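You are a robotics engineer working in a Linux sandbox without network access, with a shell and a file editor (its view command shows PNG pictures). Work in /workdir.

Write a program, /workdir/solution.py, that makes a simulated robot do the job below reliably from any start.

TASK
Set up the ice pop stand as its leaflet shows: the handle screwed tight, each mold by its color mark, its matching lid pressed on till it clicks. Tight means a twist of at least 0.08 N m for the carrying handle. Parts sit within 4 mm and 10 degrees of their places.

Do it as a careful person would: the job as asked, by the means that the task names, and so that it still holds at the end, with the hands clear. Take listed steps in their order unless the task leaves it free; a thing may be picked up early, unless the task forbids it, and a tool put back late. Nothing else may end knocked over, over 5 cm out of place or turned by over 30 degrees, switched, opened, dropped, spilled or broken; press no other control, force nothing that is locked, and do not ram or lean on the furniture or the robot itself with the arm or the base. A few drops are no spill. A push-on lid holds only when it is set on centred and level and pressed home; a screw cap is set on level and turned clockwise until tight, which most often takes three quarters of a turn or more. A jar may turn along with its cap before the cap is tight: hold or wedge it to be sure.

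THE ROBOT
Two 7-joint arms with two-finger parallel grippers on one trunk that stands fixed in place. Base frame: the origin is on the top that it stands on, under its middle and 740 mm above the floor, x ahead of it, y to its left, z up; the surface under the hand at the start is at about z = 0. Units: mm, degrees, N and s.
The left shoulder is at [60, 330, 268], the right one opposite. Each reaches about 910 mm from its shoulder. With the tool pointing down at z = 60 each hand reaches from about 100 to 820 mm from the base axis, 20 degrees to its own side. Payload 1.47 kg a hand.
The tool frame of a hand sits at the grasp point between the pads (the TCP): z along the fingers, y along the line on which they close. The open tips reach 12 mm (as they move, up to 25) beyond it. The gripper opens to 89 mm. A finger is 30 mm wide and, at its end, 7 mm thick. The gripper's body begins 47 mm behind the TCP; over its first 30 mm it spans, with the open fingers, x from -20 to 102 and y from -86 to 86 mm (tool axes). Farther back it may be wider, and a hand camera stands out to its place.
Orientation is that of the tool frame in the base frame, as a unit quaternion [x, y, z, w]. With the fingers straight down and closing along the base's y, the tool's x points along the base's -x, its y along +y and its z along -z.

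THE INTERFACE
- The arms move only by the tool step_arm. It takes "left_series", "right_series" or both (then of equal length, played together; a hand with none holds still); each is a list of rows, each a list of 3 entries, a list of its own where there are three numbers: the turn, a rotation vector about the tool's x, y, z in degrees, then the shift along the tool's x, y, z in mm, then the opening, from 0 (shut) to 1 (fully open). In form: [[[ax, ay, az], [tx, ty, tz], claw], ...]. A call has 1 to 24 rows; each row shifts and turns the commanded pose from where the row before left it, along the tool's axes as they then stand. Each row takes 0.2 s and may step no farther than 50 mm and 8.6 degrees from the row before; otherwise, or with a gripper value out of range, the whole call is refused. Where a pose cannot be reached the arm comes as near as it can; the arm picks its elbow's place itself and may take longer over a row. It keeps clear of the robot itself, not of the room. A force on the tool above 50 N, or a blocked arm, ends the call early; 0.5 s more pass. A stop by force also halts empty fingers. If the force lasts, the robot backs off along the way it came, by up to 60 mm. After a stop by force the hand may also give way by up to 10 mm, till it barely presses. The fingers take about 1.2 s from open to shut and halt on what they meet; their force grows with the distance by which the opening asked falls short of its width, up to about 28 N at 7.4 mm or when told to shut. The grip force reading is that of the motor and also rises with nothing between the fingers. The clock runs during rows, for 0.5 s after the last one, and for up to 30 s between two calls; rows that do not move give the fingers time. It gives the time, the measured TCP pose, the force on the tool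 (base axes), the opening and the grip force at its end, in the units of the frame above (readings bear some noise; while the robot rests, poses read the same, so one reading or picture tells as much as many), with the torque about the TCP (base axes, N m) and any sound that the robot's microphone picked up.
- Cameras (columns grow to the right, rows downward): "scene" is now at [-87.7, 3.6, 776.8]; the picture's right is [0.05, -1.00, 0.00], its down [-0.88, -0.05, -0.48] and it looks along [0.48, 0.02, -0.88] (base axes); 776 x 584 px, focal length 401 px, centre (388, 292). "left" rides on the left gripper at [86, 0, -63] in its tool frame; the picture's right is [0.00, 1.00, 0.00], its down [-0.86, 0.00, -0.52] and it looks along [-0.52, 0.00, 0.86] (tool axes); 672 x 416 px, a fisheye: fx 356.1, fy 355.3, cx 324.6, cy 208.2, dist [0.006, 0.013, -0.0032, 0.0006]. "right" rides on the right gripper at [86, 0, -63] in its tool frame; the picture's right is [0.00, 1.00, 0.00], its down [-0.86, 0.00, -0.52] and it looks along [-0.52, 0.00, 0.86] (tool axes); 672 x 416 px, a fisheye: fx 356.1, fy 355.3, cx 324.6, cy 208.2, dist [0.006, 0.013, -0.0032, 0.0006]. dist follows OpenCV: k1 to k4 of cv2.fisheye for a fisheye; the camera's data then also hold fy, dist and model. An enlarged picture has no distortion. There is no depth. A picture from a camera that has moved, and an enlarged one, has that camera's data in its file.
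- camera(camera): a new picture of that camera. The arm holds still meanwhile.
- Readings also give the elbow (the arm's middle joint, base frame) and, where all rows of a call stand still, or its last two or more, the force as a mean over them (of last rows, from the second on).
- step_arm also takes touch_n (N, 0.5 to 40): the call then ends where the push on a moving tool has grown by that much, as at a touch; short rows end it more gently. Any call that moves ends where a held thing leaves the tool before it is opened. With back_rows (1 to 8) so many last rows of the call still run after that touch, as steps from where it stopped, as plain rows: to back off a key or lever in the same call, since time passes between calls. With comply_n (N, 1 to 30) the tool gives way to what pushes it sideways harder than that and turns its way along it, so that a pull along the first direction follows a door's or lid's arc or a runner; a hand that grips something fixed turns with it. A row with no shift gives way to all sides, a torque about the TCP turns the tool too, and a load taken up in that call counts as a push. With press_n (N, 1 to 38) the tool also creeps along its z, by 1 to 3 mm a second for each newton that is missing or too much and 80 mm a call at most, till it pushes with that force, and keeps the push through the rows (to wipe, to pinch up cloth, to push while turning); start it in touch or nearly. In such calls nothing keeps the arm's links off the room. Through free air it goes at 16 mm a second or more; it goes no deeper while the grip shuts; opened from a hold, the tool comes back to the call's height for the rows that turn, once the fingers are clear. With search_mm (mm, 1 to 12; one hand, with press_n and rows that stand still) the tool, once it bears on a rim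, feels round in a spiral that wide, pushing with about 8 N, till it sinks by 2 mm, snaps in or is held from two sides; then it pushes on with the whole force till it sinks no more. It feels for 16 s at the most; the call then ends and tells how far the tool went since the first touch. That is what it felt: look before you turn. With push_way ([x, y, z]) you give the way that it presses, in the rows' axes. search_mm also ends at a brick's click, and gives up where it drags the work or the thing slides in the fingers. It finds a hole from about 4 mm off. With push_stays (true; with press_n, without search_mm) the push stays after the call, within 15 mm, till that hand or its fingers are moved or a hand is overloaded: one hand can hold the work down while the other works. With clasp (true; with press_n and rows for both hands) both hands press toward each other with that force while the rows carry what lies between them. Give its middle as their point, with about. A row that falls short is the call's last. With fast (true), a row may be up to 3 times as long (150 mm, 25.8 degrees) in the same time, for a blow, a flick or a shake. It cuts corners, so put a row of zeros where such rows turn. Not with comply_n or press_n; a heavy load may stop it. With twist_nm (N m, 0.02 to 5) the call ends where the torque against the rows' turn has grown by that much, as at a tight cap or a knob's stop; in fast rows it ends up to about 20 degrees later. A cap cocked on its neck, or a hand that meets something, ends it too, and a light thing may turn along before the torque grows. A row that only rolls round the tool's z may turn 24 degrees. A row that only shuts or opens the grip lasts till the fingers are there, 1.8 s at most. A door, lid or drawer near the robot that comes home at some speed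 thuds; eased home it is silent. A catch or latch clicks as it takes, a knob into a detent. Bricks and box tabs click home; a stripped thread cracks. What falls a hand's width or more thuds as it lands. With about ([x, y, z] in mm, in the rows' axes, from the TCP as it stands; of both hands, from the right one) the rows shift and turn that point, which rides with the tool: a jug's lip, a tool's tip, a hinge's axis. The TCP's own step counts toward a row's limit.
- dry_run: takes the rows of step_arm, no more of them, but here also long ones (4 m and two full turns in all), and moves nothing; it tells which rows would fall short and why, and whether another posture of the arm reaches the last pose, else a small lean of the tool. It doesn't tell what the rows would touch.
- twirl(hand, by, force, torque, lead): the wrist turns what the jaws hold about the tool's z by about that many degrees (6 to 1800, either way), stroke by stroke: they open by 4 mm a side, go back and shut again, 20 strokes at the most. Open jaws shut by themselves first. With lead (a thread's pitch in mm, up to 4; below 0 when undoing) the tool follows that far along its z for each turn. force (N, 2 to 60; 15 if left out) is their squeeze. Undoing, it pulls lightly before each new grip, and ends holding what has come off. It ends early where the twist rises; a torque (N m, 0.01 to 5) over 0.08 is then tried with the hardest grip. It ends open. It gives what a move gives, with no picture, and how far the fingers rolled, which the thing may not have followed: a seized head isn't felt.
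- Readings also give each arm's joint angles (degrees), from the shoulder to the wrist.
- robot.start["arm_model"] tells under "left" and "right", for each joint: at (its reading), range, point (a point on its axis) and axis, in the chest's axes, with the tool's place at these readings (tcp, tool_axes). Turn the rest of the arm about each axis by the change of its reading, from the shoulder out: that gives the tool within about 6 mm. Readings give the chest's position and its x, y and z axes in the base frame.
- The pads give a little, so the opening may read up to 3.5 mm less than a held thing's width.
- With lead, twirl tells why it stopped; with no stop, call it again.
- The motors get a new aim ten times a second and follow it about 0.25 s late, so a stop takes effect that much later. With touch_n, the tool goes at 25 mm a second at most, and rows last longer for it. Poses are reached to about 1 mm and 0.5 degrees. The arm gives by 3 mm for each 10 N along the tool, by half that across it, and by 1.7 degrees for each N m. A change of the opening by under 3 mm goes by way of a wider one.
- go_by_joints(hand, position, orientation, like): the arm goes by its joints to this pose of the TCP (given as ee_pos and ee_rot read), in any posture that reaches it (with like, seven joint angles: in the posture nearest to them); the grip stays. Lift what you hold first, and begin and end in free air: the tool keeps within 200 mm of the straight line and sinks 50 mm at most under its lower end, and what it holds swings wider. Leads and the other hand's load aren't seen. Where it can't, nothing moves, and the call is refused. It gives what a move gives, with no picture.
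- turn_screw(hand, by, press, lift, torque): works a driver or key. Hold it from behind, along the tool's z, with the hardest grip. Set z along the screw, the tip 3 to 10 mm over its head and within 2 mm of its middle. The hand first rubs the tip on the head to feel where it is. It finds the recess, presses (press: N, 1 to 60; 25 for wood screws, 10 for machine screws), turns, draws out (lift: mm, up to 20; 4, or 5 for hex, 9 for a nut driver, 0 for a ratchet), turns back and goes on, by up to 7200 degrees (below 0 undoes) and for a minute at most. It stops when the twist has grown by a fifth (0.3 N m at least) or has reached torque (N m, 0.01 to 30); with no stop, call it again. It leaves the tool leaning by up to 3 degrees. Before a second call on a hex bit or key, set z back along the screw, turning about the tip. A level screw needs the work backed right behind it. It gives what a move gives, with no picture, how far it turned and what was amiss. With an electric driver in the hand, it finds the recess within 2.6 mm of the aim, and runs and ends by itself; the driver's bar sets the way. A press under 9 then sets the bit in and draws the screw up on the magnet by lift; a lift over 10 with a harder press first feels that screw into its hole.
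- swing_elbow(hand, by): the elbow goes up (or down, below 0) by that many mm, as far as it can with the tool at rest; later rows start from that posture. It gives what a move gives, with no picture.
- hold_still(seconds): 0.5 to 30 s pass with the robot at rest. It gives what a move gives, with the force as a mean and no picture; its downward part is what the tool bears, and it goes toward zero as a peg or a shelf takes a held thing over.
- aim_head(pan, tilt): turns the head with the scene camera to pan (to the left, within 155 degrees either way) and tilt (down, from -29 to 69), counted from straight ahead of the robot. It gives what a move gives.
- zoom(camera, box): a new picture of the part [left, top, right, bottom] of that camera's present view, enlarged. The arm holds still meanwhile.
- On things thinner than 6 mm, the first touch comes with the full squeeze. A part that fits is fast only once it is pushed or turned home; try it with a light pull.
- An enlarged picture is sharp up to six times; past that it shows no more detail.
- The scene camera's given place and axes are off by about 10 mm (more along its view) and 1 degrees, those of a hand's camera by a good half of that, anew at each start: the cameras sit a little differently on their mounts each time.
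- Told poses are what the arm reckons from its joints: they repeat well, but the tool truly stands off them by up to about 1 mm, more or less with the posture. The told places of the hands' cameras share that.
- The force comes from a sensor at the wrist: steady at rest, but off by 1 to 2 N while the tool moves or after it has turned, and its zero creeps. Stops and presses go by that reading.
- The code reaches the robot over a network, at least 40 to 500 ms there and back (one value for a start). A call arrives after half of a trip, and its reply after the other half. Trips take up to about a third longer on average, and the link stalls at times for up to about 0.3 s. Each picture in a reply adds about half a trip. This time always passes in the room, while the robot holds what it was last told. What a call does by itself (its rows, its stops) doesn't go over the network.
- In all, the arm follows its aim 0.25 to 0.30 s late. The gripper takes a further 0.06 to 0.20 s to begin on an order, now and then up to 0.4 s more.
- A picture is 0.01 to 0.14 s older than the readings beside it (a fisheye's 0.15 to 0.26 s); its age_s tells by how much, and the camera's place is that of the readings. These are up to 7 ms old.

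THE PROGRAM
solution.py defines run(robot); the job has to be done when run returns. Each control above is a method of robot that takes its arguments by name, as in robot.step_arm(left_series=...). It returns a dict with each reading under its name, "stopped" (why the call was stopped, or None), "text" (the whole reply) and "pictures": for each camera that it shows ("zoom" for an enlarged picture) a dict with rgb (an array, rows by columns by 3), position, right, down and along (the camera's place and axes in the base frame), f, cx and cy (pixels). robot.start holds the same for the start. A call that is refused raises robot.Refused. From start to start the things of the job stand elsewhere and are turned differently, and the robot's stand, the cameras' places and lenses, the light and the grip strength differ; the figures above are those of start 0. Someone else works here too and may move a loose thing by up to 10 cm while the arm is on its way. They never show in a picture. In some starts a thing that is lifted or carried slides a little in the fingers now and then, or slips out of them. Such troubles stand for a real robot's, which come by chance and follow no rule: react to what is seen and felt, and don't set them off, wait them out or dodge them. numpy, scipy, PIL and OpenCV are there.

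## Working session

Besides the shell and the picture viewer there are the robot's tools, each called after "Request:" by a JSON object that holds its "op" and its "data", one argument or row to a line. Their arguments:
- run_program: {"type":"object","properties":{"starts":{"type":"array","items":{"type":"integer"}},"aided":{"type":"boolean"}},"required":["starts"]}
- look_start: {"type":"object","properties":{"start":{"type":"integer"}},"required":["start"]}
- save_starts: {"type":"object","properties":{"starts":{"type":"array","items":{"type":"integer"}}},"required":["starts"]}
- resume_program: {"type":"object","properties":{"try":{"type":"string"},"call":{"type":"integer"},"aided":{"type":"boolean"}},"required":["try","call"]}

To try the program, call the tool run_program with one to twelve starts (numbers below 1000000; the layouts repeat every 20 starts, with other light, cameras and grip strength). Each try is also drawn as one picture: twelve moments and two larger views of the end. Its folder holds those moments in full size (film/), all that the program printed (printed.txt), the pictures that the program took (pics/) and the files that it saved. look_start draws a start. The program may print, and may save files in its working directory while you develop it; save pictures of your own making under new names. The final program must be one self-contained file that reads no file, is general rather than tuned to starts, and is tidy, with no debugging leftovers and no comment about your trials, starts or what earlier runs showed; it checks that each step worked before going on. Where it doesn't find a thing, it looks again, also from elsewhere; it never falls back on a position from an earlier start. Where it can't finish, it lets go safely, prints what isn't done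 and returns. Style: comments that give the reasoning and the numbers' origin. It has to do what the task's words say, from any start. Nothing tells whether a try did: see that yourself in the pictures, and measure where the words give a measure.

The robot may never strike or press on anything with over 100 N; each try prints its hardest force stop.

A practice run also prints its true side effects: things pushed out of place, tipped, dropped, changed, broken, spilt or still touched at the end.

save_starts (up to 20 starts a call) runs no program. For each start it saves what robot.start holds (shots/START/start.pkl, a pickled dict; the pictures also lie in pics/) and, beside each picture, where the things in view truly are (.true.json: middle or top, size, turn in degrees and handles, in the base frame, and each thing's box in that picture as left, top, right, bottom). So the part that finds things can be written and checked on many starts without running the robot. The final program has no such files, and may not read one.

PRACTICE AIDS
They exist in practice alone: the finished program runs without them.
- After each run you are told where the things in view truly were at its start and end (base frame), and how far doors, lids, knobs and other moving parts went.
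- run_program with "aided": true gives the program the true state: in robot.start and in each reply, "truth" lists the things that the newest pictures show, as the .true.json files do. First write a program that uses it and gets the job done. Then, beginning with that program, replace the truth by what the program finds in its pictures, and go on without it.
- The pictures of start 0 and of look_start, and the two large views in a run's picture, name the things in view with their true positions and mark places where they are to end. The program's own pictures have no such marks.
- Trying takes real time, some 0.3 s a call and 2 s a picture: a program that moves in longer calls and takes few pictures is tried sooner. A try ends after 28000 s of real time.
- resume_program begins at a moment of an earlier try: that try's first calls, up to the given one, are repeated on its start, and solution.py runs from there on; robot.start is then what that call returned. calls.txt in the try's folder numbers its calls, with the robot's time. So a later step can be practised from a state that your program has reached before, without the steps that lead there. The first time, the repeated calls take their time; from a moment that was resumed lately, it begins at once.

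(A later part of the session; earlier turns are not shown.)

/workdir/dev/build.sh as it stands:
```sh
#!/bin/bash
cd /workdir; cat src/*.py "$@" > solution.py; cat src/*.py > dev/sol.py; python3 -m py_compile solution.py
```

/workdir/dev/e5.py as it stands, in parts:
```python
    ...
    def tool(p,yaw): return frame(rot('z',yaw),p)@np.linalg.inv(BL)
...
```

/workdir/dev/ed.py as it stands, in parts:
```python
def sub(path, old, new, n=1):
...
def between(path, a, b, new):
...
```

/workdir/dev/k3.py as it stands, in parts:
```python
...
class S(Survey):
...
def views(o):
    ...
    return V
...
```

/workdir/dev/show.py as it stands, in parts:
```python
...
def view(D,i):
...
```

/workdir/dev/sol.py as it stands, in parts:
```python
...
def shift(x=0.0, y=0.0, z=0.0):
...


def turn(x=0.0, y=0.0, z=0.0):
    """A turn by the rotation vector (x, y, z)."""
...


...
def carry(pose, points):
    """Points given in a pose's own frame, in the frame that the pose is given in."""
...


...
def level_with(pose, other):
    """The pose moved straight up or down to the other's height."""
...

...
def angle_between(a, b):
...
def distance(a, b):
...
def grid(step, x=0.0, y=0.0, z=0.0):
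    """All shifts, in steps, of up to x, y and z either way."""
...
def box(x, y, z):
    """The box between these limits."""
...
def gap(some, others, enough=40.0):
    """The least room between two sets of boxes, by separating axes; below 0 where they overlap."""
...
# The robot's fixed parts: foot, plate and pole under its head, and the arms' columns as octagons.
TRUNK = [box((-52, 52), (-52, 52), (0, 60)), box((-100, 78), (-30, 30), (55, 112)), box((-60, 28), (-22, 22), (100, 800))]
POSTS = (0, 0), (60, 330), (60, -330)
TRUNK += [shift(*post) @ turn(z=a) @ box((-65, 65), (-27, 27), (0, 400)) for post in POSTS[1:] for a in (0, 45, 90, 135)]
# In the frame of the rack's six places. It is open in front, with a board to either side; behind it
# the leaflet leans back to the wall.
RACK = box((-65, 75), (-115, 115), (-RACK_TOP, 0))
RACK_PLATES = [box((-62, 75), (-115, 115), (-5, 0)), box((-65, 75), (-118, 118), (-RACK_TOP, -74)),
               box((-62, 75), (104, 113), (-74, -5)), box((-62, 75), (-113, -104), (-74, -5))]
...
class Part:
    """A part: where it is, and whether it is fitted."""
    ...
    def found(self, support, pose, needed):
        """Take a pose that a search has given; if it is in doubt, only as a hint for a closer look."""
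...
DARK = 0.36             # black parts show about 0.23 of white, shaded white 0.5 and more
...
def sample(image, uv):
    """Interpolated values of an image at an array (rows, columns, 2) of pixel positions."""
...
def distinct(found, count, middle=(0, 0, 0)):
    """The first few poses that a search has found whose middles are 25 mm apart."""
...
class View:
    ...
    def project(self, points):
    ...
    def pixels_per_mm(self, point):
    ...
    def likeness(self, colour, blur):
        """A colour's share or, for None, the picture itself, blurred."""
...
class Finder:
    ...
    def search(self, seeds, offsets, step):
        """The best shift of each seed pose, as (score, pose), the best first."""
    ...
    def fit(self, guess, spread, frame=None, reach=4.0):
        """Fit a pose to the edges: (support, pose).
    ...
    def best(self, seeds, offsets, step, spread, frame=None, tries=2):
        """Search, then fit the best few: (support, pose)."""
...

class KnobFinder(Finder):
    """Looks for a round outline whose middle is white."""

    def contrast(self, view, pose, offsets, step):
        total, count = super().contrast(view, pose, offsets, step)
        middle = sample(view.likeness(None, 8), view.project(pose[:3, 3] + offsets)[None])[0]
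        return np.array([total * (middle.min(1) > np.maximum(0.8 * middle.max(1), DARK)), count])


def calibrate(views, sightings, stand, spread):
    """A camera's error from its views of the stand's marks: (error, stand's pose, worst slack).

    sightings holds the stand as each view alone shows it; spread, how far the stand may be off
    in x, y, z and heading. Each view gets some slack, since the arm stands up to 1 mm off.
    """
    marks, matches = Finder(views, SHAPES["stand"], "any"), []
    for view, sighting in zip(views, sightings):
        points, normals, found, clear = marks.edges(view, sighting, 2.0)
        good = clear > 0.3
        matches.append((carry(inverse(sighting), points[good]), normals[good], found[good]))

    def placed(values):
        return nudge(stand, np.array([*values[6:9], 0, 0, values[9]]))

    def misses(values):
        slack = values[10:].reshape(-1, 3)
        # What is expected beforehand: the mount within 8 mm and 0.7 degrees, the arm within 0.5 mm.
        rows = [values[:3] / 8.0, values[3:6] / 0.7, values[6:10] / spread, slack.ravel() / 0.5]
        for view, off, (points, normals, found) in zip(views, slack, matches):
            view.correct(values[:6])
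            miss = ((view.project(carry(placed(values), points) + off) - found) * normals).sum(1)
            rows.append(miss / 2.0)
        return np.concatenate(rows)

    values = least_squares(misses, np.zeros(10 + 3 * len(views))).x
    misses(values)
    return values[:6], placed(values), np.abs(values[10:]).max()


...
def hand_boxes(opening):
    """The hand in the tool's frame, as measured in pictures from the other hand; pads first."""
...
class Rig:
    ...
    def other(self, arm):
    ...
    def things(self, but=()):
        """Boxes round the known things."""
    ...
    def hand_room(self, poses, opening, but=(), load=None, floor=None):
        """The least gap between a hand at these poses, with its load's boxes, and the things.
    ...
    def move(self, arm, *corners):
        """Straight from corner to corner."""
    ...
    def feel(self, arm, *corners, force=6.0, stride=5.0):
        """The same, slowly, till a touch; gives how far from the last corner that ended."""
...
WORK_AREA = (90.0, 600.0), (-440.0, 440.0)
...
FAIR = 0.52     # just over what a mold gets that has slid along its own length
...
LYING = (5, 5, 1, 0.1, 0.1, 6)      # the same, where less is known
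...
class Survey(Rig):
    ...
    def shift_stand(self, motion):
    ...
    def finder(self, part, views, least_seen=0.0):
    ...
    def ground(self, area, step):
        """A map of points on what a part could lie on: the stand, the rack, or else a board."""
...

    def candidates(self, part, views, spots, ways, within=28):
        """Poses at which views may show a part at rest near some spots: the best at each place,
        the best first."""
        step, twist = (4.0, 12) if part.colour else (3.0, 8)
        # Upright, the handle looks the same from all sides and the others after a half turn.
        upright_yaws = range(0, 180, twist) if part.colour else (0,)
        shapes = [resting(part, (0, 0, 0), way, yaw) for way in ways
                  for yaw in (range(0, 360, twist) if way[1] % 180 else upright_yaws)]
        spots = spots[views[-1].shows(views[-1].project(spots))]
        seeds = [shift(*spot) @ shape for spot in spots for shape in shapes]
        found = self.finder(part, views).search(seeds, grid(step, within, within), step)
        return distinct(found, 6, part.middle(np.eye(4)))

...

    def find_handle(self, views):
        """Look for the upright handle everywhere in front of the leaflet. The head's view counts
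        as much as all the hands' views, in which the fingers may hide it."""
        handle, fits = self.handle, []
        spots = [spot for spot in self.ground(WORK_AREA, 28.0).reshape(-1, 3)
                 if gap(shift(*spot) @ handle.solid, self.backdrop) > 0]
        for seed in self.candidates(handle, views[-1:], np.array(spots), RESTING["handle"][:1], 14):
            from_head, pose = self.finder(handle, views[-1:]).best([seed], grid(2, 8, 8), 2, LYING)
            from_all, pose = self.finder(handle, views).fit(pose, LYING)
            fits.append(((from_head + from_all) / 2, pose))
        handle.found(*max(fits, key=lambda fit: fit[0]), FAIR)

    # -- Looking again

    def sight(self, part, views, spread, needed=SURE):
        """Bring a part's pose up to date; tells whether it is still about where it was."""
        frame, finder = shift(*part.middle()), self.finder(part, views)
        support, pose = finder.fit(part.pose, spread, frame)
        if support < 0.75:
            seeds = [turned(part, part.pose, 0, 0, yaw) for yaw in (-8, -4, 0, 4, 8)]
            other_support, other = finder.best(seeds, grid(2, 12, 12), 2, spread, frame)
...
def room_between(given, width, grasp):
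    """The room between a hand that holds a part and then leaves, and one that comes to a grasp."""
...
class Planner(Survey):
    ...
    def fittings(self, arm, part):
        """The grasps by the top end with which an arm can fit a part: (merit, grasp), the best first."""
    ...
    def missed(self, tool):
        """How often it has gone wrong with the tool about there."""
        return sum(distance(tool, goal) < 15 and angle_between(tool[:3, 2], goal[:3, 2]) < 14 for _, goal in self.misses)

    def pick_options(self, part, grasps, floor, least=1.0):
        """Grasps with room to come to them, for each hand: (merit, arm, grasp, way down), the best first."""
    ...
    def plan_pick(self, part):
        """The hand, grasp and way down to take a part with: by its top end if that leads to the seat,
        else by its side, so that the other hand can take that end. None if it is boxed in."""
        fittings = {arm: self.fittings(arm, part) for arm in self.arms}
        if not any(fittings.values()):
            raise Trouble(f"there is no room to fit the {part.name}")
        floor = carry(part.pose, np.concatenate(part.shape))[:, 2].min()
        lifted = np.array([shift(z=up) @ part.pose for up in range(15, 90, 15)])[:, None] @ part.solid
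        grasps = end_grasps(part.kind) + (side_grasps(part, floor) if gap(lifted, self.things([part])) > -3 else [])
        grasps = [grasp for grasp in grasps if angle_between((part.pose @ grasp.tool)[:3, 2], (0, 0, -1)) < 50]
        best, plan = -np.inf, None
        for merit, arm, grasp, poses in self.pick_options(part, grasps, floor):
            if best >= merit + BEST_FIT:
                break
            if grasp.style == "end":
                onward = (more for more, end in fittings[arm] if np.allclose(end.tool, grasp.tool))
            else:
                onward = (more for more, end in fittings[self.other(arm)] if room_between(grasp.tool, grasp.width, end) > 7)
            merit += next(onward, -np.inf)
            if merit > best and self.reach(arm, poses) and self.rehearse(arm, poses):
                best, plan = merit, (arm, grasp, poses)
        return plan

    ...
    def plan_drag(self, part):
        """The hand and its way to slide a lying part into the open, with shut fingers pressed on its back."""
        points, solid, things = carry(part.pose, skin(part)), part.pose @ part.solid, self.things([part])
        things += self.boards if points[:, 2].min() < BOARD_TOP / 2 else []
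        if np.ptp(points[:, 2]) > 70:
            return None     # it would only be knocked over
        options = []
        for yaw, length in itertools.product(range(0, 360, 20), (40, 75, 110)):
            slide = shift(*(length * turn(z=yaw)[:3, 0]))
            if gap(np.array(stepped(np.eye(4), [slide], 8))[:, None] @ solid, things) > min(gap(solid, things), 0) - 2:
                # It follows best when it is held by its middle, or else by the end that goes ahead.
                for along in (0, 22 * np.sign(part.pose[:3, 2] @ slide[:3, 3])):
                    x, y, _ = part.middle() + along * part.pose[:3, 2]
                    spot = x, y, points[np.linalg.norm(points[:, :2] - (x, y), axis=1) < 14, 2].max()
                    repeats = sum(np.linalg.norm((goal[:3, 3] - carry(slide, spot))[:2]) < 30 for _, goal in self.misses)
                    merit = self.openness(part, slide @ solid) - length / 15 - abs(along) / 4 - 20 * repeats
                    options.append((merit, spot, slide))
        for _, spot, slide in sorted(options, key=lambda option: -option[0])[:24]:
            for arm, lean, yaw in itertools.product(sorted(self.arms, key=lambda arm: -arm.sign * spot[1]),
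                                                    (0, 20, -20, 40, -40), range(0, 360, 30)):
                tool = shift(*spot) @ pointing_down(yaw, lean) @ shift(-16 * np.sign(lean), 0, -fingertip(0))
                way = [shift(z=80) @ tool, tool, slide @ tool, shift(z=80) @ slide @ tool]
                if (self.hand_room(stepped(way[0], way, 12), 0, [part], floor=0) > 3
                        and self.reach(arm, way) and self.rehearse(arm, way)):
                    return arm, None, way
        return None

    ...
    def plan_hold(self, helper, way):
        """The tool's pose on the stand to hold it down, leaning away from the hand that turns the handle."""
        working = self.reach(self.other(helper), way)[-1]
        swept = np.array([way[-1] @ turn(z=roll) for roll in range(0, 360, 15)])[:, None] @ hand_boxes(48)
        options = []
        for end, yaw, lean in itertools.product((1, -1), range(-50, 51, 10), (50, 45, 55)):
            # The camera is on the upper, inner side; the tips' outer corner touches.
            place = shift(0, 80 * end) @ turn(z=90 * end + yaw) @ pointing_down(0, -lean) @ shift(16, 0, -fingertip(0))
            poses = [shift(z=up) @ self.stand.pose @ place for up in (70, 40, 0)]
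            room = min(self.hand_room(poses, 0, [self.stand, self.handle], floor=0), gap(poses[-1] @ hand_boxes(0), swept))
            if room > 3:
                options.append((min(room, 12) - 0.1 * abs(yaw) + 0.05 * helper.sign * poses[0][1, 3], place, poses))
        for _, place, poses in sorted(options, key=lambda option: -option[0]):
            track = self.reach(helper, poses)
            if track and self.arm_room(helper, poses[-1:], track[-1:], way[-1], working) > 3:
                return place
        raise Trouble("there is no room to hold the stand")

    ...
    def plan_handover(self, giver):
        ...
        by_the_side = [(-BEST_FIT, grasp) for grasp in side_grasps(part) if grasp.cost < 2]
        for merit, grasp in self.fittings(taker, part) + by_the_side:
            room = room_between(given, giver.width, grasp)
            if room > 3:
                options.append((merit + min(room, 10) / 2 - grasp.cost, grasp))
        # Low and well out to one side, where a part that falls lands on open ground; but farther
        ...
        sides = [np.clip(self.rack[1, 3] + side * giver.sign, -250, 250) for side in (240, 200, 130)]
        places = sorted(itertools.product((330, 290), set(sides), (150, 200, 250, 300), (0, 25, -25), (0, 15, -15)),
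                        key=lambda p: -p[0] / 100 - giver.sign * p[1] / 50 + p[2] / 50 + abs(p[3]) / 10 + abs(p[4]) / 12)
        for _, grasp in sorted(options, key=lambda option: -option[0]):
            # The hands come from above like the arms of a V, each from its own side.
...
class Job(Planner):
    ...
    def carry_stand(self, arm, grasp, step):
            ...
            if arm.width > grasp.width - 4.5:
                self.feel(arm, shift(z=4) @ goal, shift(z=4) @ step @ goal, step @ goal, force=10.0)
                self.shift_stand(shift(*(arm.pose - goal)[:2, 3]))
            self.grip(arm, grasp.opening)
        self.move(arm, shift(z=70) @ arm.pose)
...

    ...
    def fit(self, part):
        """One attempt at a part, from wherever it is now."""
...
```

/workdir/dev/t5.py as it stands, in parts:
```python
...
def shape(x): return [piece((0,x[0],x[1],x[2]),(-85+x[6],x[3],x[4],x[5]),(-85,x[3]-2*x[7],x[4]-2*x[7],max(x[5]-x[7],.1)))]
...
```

```bash
cd /workdir/dev; cat > /tmp/e1.py <<'EOF'
from ed import *
between('30_vision.py','class KnobFinder','def calibrate(','''class KnobFinder(Finder):
    """Looks for a round outline whose middle is white."""

    def contrast(self, view, pose, offsets, step):
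        total, count = super().contrast(view, pose, offsets, step)
        point = carry(pose, self.shape[0].mean(0))
        image = view.likeness(None, round(3 * view.pixels_per_mm(point)))
        middle = sample(image, view.project(point + offsets)[None])[0]
        return np.array([total * (middle.min(1) > np.maximum(0.8 * middle.max(1), DARK)), count])


''')
between('60_survey.py','    def find_handle(','    # -- Looking again','''    def find_handle(self, views):
        """Look for the upright handle's knob everywhere in front of the leaflet, then fit the whole.
        The head's view counts as much as all the hands' views, in which the fingers may hide it."""
        handle, fits = self.handle, []
        seeds = [shift(*spot) for spot in self.ground(WORK_AREA, 28.0).reshape(-1, 3)]
        seeds = [seed for seed in seeds if gap(seed @ handle.solid, self.backdrop) > 0]
        knobs = KnobFinder(views[-1:], handle.shape[2:], None, self.things([handle]))
        for seed in distinct(knobs.search(seeds, grid(2, 14, 14), 3), 6):
            from_head, pose = self.finder(handle, views[-1:]).best([seed], grid(2, 8, 8), 2, LYING)
            from_all, pose = self.finder(handle, views).fit(pose, LYING)
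            fits.append(((from_head + from_all) / 2, pose))
        handle.found(*max(fits, key=lambda fit: fit[0]), FAIR)

''')
sub('60_survey.py','def candidates(self, part, views, spots, ways, within=28):','def candidates(self, part, views, spots, ways):')
sub('60_survey.py','grid(step, within, within), step)\n        return distinct','grid(step, 28, 28), step)\n        return distinct')
sub('80_job.py','''                self.feel(arm, shift(z=4) @ goal, shift(z=4) @ step @ goal, step @ goal, force=10.0)
                self.shift_stand(shift(*(arm.pose - goal)[:2, 3]))
''','''                self.move(arm, shift(z=5) @ goal)
                self.feel(arm, shift(z=5) @ step @ goal, force=10.0)
                self.move(arm, level_with(arm.pose, goal))
                self.shift_stand(shift(*(arm.pose - goal)[:2, 3]))
''')
EOF
PYTHONPATH=. python3 /tmp/e1.py && bash build.sh; cat k3.py; cat > k8.py <<'EOF'
from k3 import *
import sol
_f=Part.found
def f(self,support,pose,needed): self.sup=support; self.best=pose; _f(self,support,pose,needed)
Part.found=f
for i,o in enumerate(T):
    if i%2!=int(sys.argv[1]) or 'views' not in o or 'rack' not in o['ckpt']['extra']: continue
    V=views(o); s=S(o); t0=time.time(); s.find_handle(V); t=[t for t in V[-1].truth if t['name']=='carrying handle'][0]['centre']
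    print(o['run'],f"{s.handle.sup:.2f}",(s.handle.best[:2,3]-t[:2]).round(),f"{time.time()-t0:.0f}s",flush=True)
EOF
(python3 k8.py 0 > /tmp/k8_0.txt &  python3 k8.py 1 > /tmp/k8_1.txt; wait); cat /tmp/k8_?.txt | paste - - 
```

```text
from show import *
T=pickle.load(open('/workdir/dev/surveys.pkl','rb'))
class S(Survey):
    def __init__(s,o):
        s.stand, s.handle = Part("stand", "any"), Part("handle", None); s.o=o
        s.stand.pose=o['ckpt']['parts'][0][0]; s.rack=o['ckpt']['extra']['rack']; s.backdrop=[s.rack@LEAFLET,s.rack@WALL]
    def things(s,but=()): return s.o['way']
def views(o):
    V=[view(o,i) for i in range(len(o['views']))]
    for v,(a,b) in zip(V,o['origins']): v.origin,v.axes=a,b
    return V
if __name__=='__main__':
  for i,o in enumerate(T):
    if i%2!=int(sys.argv[1]) or 'views' not in o or 'rack' not in o['ckpt']['extra']: continue
    V=views(o); s=S(o); t=[t for t in V[-1].truth if t['name']=='carrying handle'][0]['centre']; t0=time.time()
    C=s.candidates(s.handle,V[-1:],s.ground(WORK_AREA,28.).reshape(-1,3),RESTING['handle'][:1],14)
    row=[]
    for p in C:
        a,p=s.finder(s.handle,V[-1:]).best([p],grid(2,8,8),2,(5,5,1,.1,.1,6),tries=1); b=s.finder(s.handle,V).fit(p,(5,5,1,.1,.1,6))[0]
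        row.append(f"{'*' if np.hypot(*(p[:2,3]-t[:2]))<6 else 'L' if gap(p@s.handle.solid,s.backdrop)<-5 else ''}{a:.2f}/{b:.2f}")
    print(o['run'],' '.join(row),f'{time.time()-t0:.0f}s',flush=True)
016_start45 0.58 [ 4. -2.] 2s	017_start102 0.84 [-0. -1.] 3s
017_start105 0.84 [-1.  1.] 3s	017_start108 0.59 [-0.  0.] 3s
019_start104 0.81 [-1.  0.] 3s	019_start108 0.58 [-1. -0.] 3s
020_start111 0.73 [-0.  0.] 3s	020_start113 0.85 [0. 1.] 2s
021_start110 0.83 [-0.  1.] 2s	021_start118 0.86 [-1. -0.] 2s
022_start121 0.72 [-1.  0.] 2s	022_start127 0.89 [0. 1.] 2s
022_start134 0.89 [-0. -1.] 3s	023_start147 0.87 [1. 2.] 3s
024_start137 0.47 [-1. -0.] 3s	024_start156 0.90 [-1.  1.] 3s
016_start34 0.72 [-0.  0.] 2s	017_start101 0.67 [-1.  2.] 3s
017_start103 0.56 [ 1. -1.] 3s	017_start107 0.85 [-1. -1.] 3s
017_start109 0.84 [ 0. -0.] 3s	019_start107 0.87 [-1.  0.] 3s
019_start109 0.76 [ 0. -0.] 2s	020_start112 0.78 [-0.  0.] 3s
020_start116 0.78 [2. 0.] 3s	021_start115 0.83 [1. 1.] 2s
021_start122 0.79 [-0.  1.] 2s	022_start125 0.78 [-1. -0.] 2s
022_start132 0.81 [0. 1.] 2s	022_start135 0.89 [-1.  0.] 2s
023_start139 0.78 [1. 1.] 3s	023_start143 0.64 [-0. -1.] 3s
023_start154 0.72 [-0.  0.] 3s	024_start140 0.78 [0. 2.] 3s
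024_start162 0.81 [-1.  1.] 3s	
```

```bash
cd /workdir; cat > src/00_doc.py <<'EOF'
"""Sets up the ice pop stand: screws the handle in, stands each mold in the slot at its colour
mark, and presses each lid on till it clicks.

The robot first calibrates its cameras on the stand's marks and finds every part by fitting its
outline to pictures. A mold lies on its side, so one hand picks it up and the other takes it by the
rim. Each step is checked by sight, touch or sound; after any trouble the robot looks round, finds
what has moved or fallen, and tries again.
"""
EOF
bash dev/build.sh; awk 'length>120{print FILENAME": "FNR": "length}' src/*.py; cd dev; time python3 fake.py 0 7 14 15 2>&1 | tail -40
```

```text
src/20_shapes.py: 66: 122
src/20_shapes.py: 68: 121
src/70_plan.py: 146: 121
src/70_plan.py: 182: 124
src/70_plan.py: 220: 121
src/70_plan.py: 290: 123
src/70_plan.py: 330: 121
0 [0. 0.] [240.  -3.] ok 573s sim, 20s cpu near 190 j4 169 dry 13 noroute 1 jumps 0 hz [20, 20, 20, 20, 15, 20] leans [15, 15, 15, 15, 15, 15]
  no side view of green mold
7 [0. 0.] [200. 103.] ok 580s sim, 19s cpu near 173 j4 173 dry 14 noroute 1 jumps 0 hz [20, 15, 20, 20, 15, 25] leans [15, 15, 15, 8, 15, 3]
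14 [0. 0.] [234.   4.] ok 565s sim, 17s cpu near 210 j4 168 dry 13 noroute 0 jumps 0 hz [15, 15, 15, 15, 15, 15] leans [15, 15, 15, 15, 15, 15]
  no side view of purple mold
15 [0. 0.] [203. -57.] ok 559s sim, 17s cpu near 196 j4 169 dry 13 noroute 0 jumps 0 hz [20, 20, 20, 20, 20, 20] leans [15, 15, 15, 15, 15, 15]
real	1m15.078s
user	1m15.050s
sys	0m0.148s
```

```bash
cd /workdir/dev; cat > /tmp/e2.py <<'EOF'
from ed import *
sub('20_shapes.py','''TRUNK = [box((-52, 52), (-52, 52), (0, 60)), box((-100, 78), (-30, 30), (55, 112)), box((-60, 28), (-22, 22), (100, 800))]
POSTS = (0, 0), (60, 330), (60, -330)
TRUNK += [shift(*post) @ turn(z=a) @ box((-65, 65), (-27, 27), (0, 400)) for post in POSTS[1:] for a in (0, 45, 90, 135)]
''','''POSTS = (0, 0), (60, 330), (60, -330)
TRUNK = [box((-52, 52), (-52, 52), (0, 60)), box((-100, 78), (-30, 30), (55, 112)),
         box((-60, 28), (-22, 22), (100, 800))]
TRUNK += [shift(*post) @ turn(z=a) @ box((-65, 65), (-27, 27), (0, 400))
          for post in POSTS[1:] for a in range(0, 180, 45)]
''')
sub('70_plan.py','''        return sum(distance(tool, goal) < 15 and angle_between(tool[:3, 2], goal[:3, 2]) < 14 for _, goal in self.misses)
''','''        return sum(distance(tool, goal) < 15 and angle_between(tool[:3, 2], goal[:3, 2]) < 14
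                   for _, goal in self.misses)
''')
sub('70_plan.py','''                onward = (more for more, end in fittings[self.other(arm)] if room_between(grasp.tool, grasp.width, end) > 7)
''','''                onward = (more for more, end in fittings[self.other(arm)]
                          if room_between(grasp.tool, grasp.width, end) > 7)
''')
sub('70_plan.py','''                    repeats = sum(np.linalg.norm((goal[:3, 3] - carry(slide, spot))[:2]) < 30 for _, goal in self.misses)
''','''                    end = carry(slide, spot)
                    repeats = sum(np.linalg.norm(goal[:2, 3] - end[:2]) < 30 for _, goal in self.misses)
''')
sub('70_plan.py','''            room = min(self.hand_room(poses, 0, [self.stand, self.handle], floor=0), gap(poses[-1] @ hand_boxes(0), swept))
''','''            room = min(self.hand_room(poses, 0, [self.stand, self.handle], floor=0),
                       gap(poses[-1] @ hand_boxes(0), swept))
''')
sub('70_plan.py','''        places = sorted(itertools.product((330, 290), set(sides), (150, 200, 250, 300), (0, 25, -25), (0, 15, -15)),
                        key=lambda p: -p[0] / 100 - giver.sign * p[1] / 50 + p[2] / 50 + abs(p[3]) / 10 + abs(p[4]) / 12)
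''','''        places = list(itertools.product((330, 290), set(sides), (150, 200, 250, 300), (0, 25, -25), (0, 15, -15)))
        places.sort(key=lambda p: -p[0] / 100 - giver.sign * p[1] / 50 + p[2] / 50 + abs(p[3]) / 10 + abs(p[4]) / 12)
''')
EOF
PYTHONPATH=. python3 /tmp/e2.py; cd ..; awk 'length>120{print FILENAME": "FNR": "length}' src/*.py; bash dev/build.sh dev/spy.py dev/full.py; python3 -m pyflakes dev/sol.py 2>&1 | head; cat dev/dg.sh dev/seg.sh; df -h /workdir | tail -1; du -sh runs
```

```text
python3.13: No module named pyflakes
#!/bin/bash
# digest of a run log
grep -E "^DROP|^Trouble|Error|heard: [^s]|\] (hunt|put_back|pick|drag|hand_over|seat_mold|press_lid|screw_handle|locate)|^Not done|^All parts" $1/printed.txt | sed -E 's/^ +\[([0-9]+) t[0-9]+\].*heard:/[\1] heard/; s/^\[([0-9]+) t[0-9]+\] /\1:/; s/Trouble: /!! /' | awk '{ if ($0 ~ /^(!!|DROP)/) printf "\n%s\n   ", substr($0,1,170); else printf "%s; ", $0 }' | sed -E 's/ +;/;/g' | grep -vE '^ *$'
echo
#!/bin/bash
# seg.sh RUN FROM TO : log lines between two call numbers
awk -v a=$2 -v b=$3 '{ if (match($0,/\[[0-9]+ t/)) c=substr($0,RSTART+1,RLENGTH-3)+0; if (c>=a && c<=b) print }' /workdir/runs/$1/printed.txt | sed -E 's/ [0-9.]+s$//; s/stopped in row ([0-9]+) \([a-z]+ hand\): /r\1 /; s/ +/ /g' | cut -c1-170
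/dev/vda        252G  5.7G   76G   7% /
4.1G	runs
```

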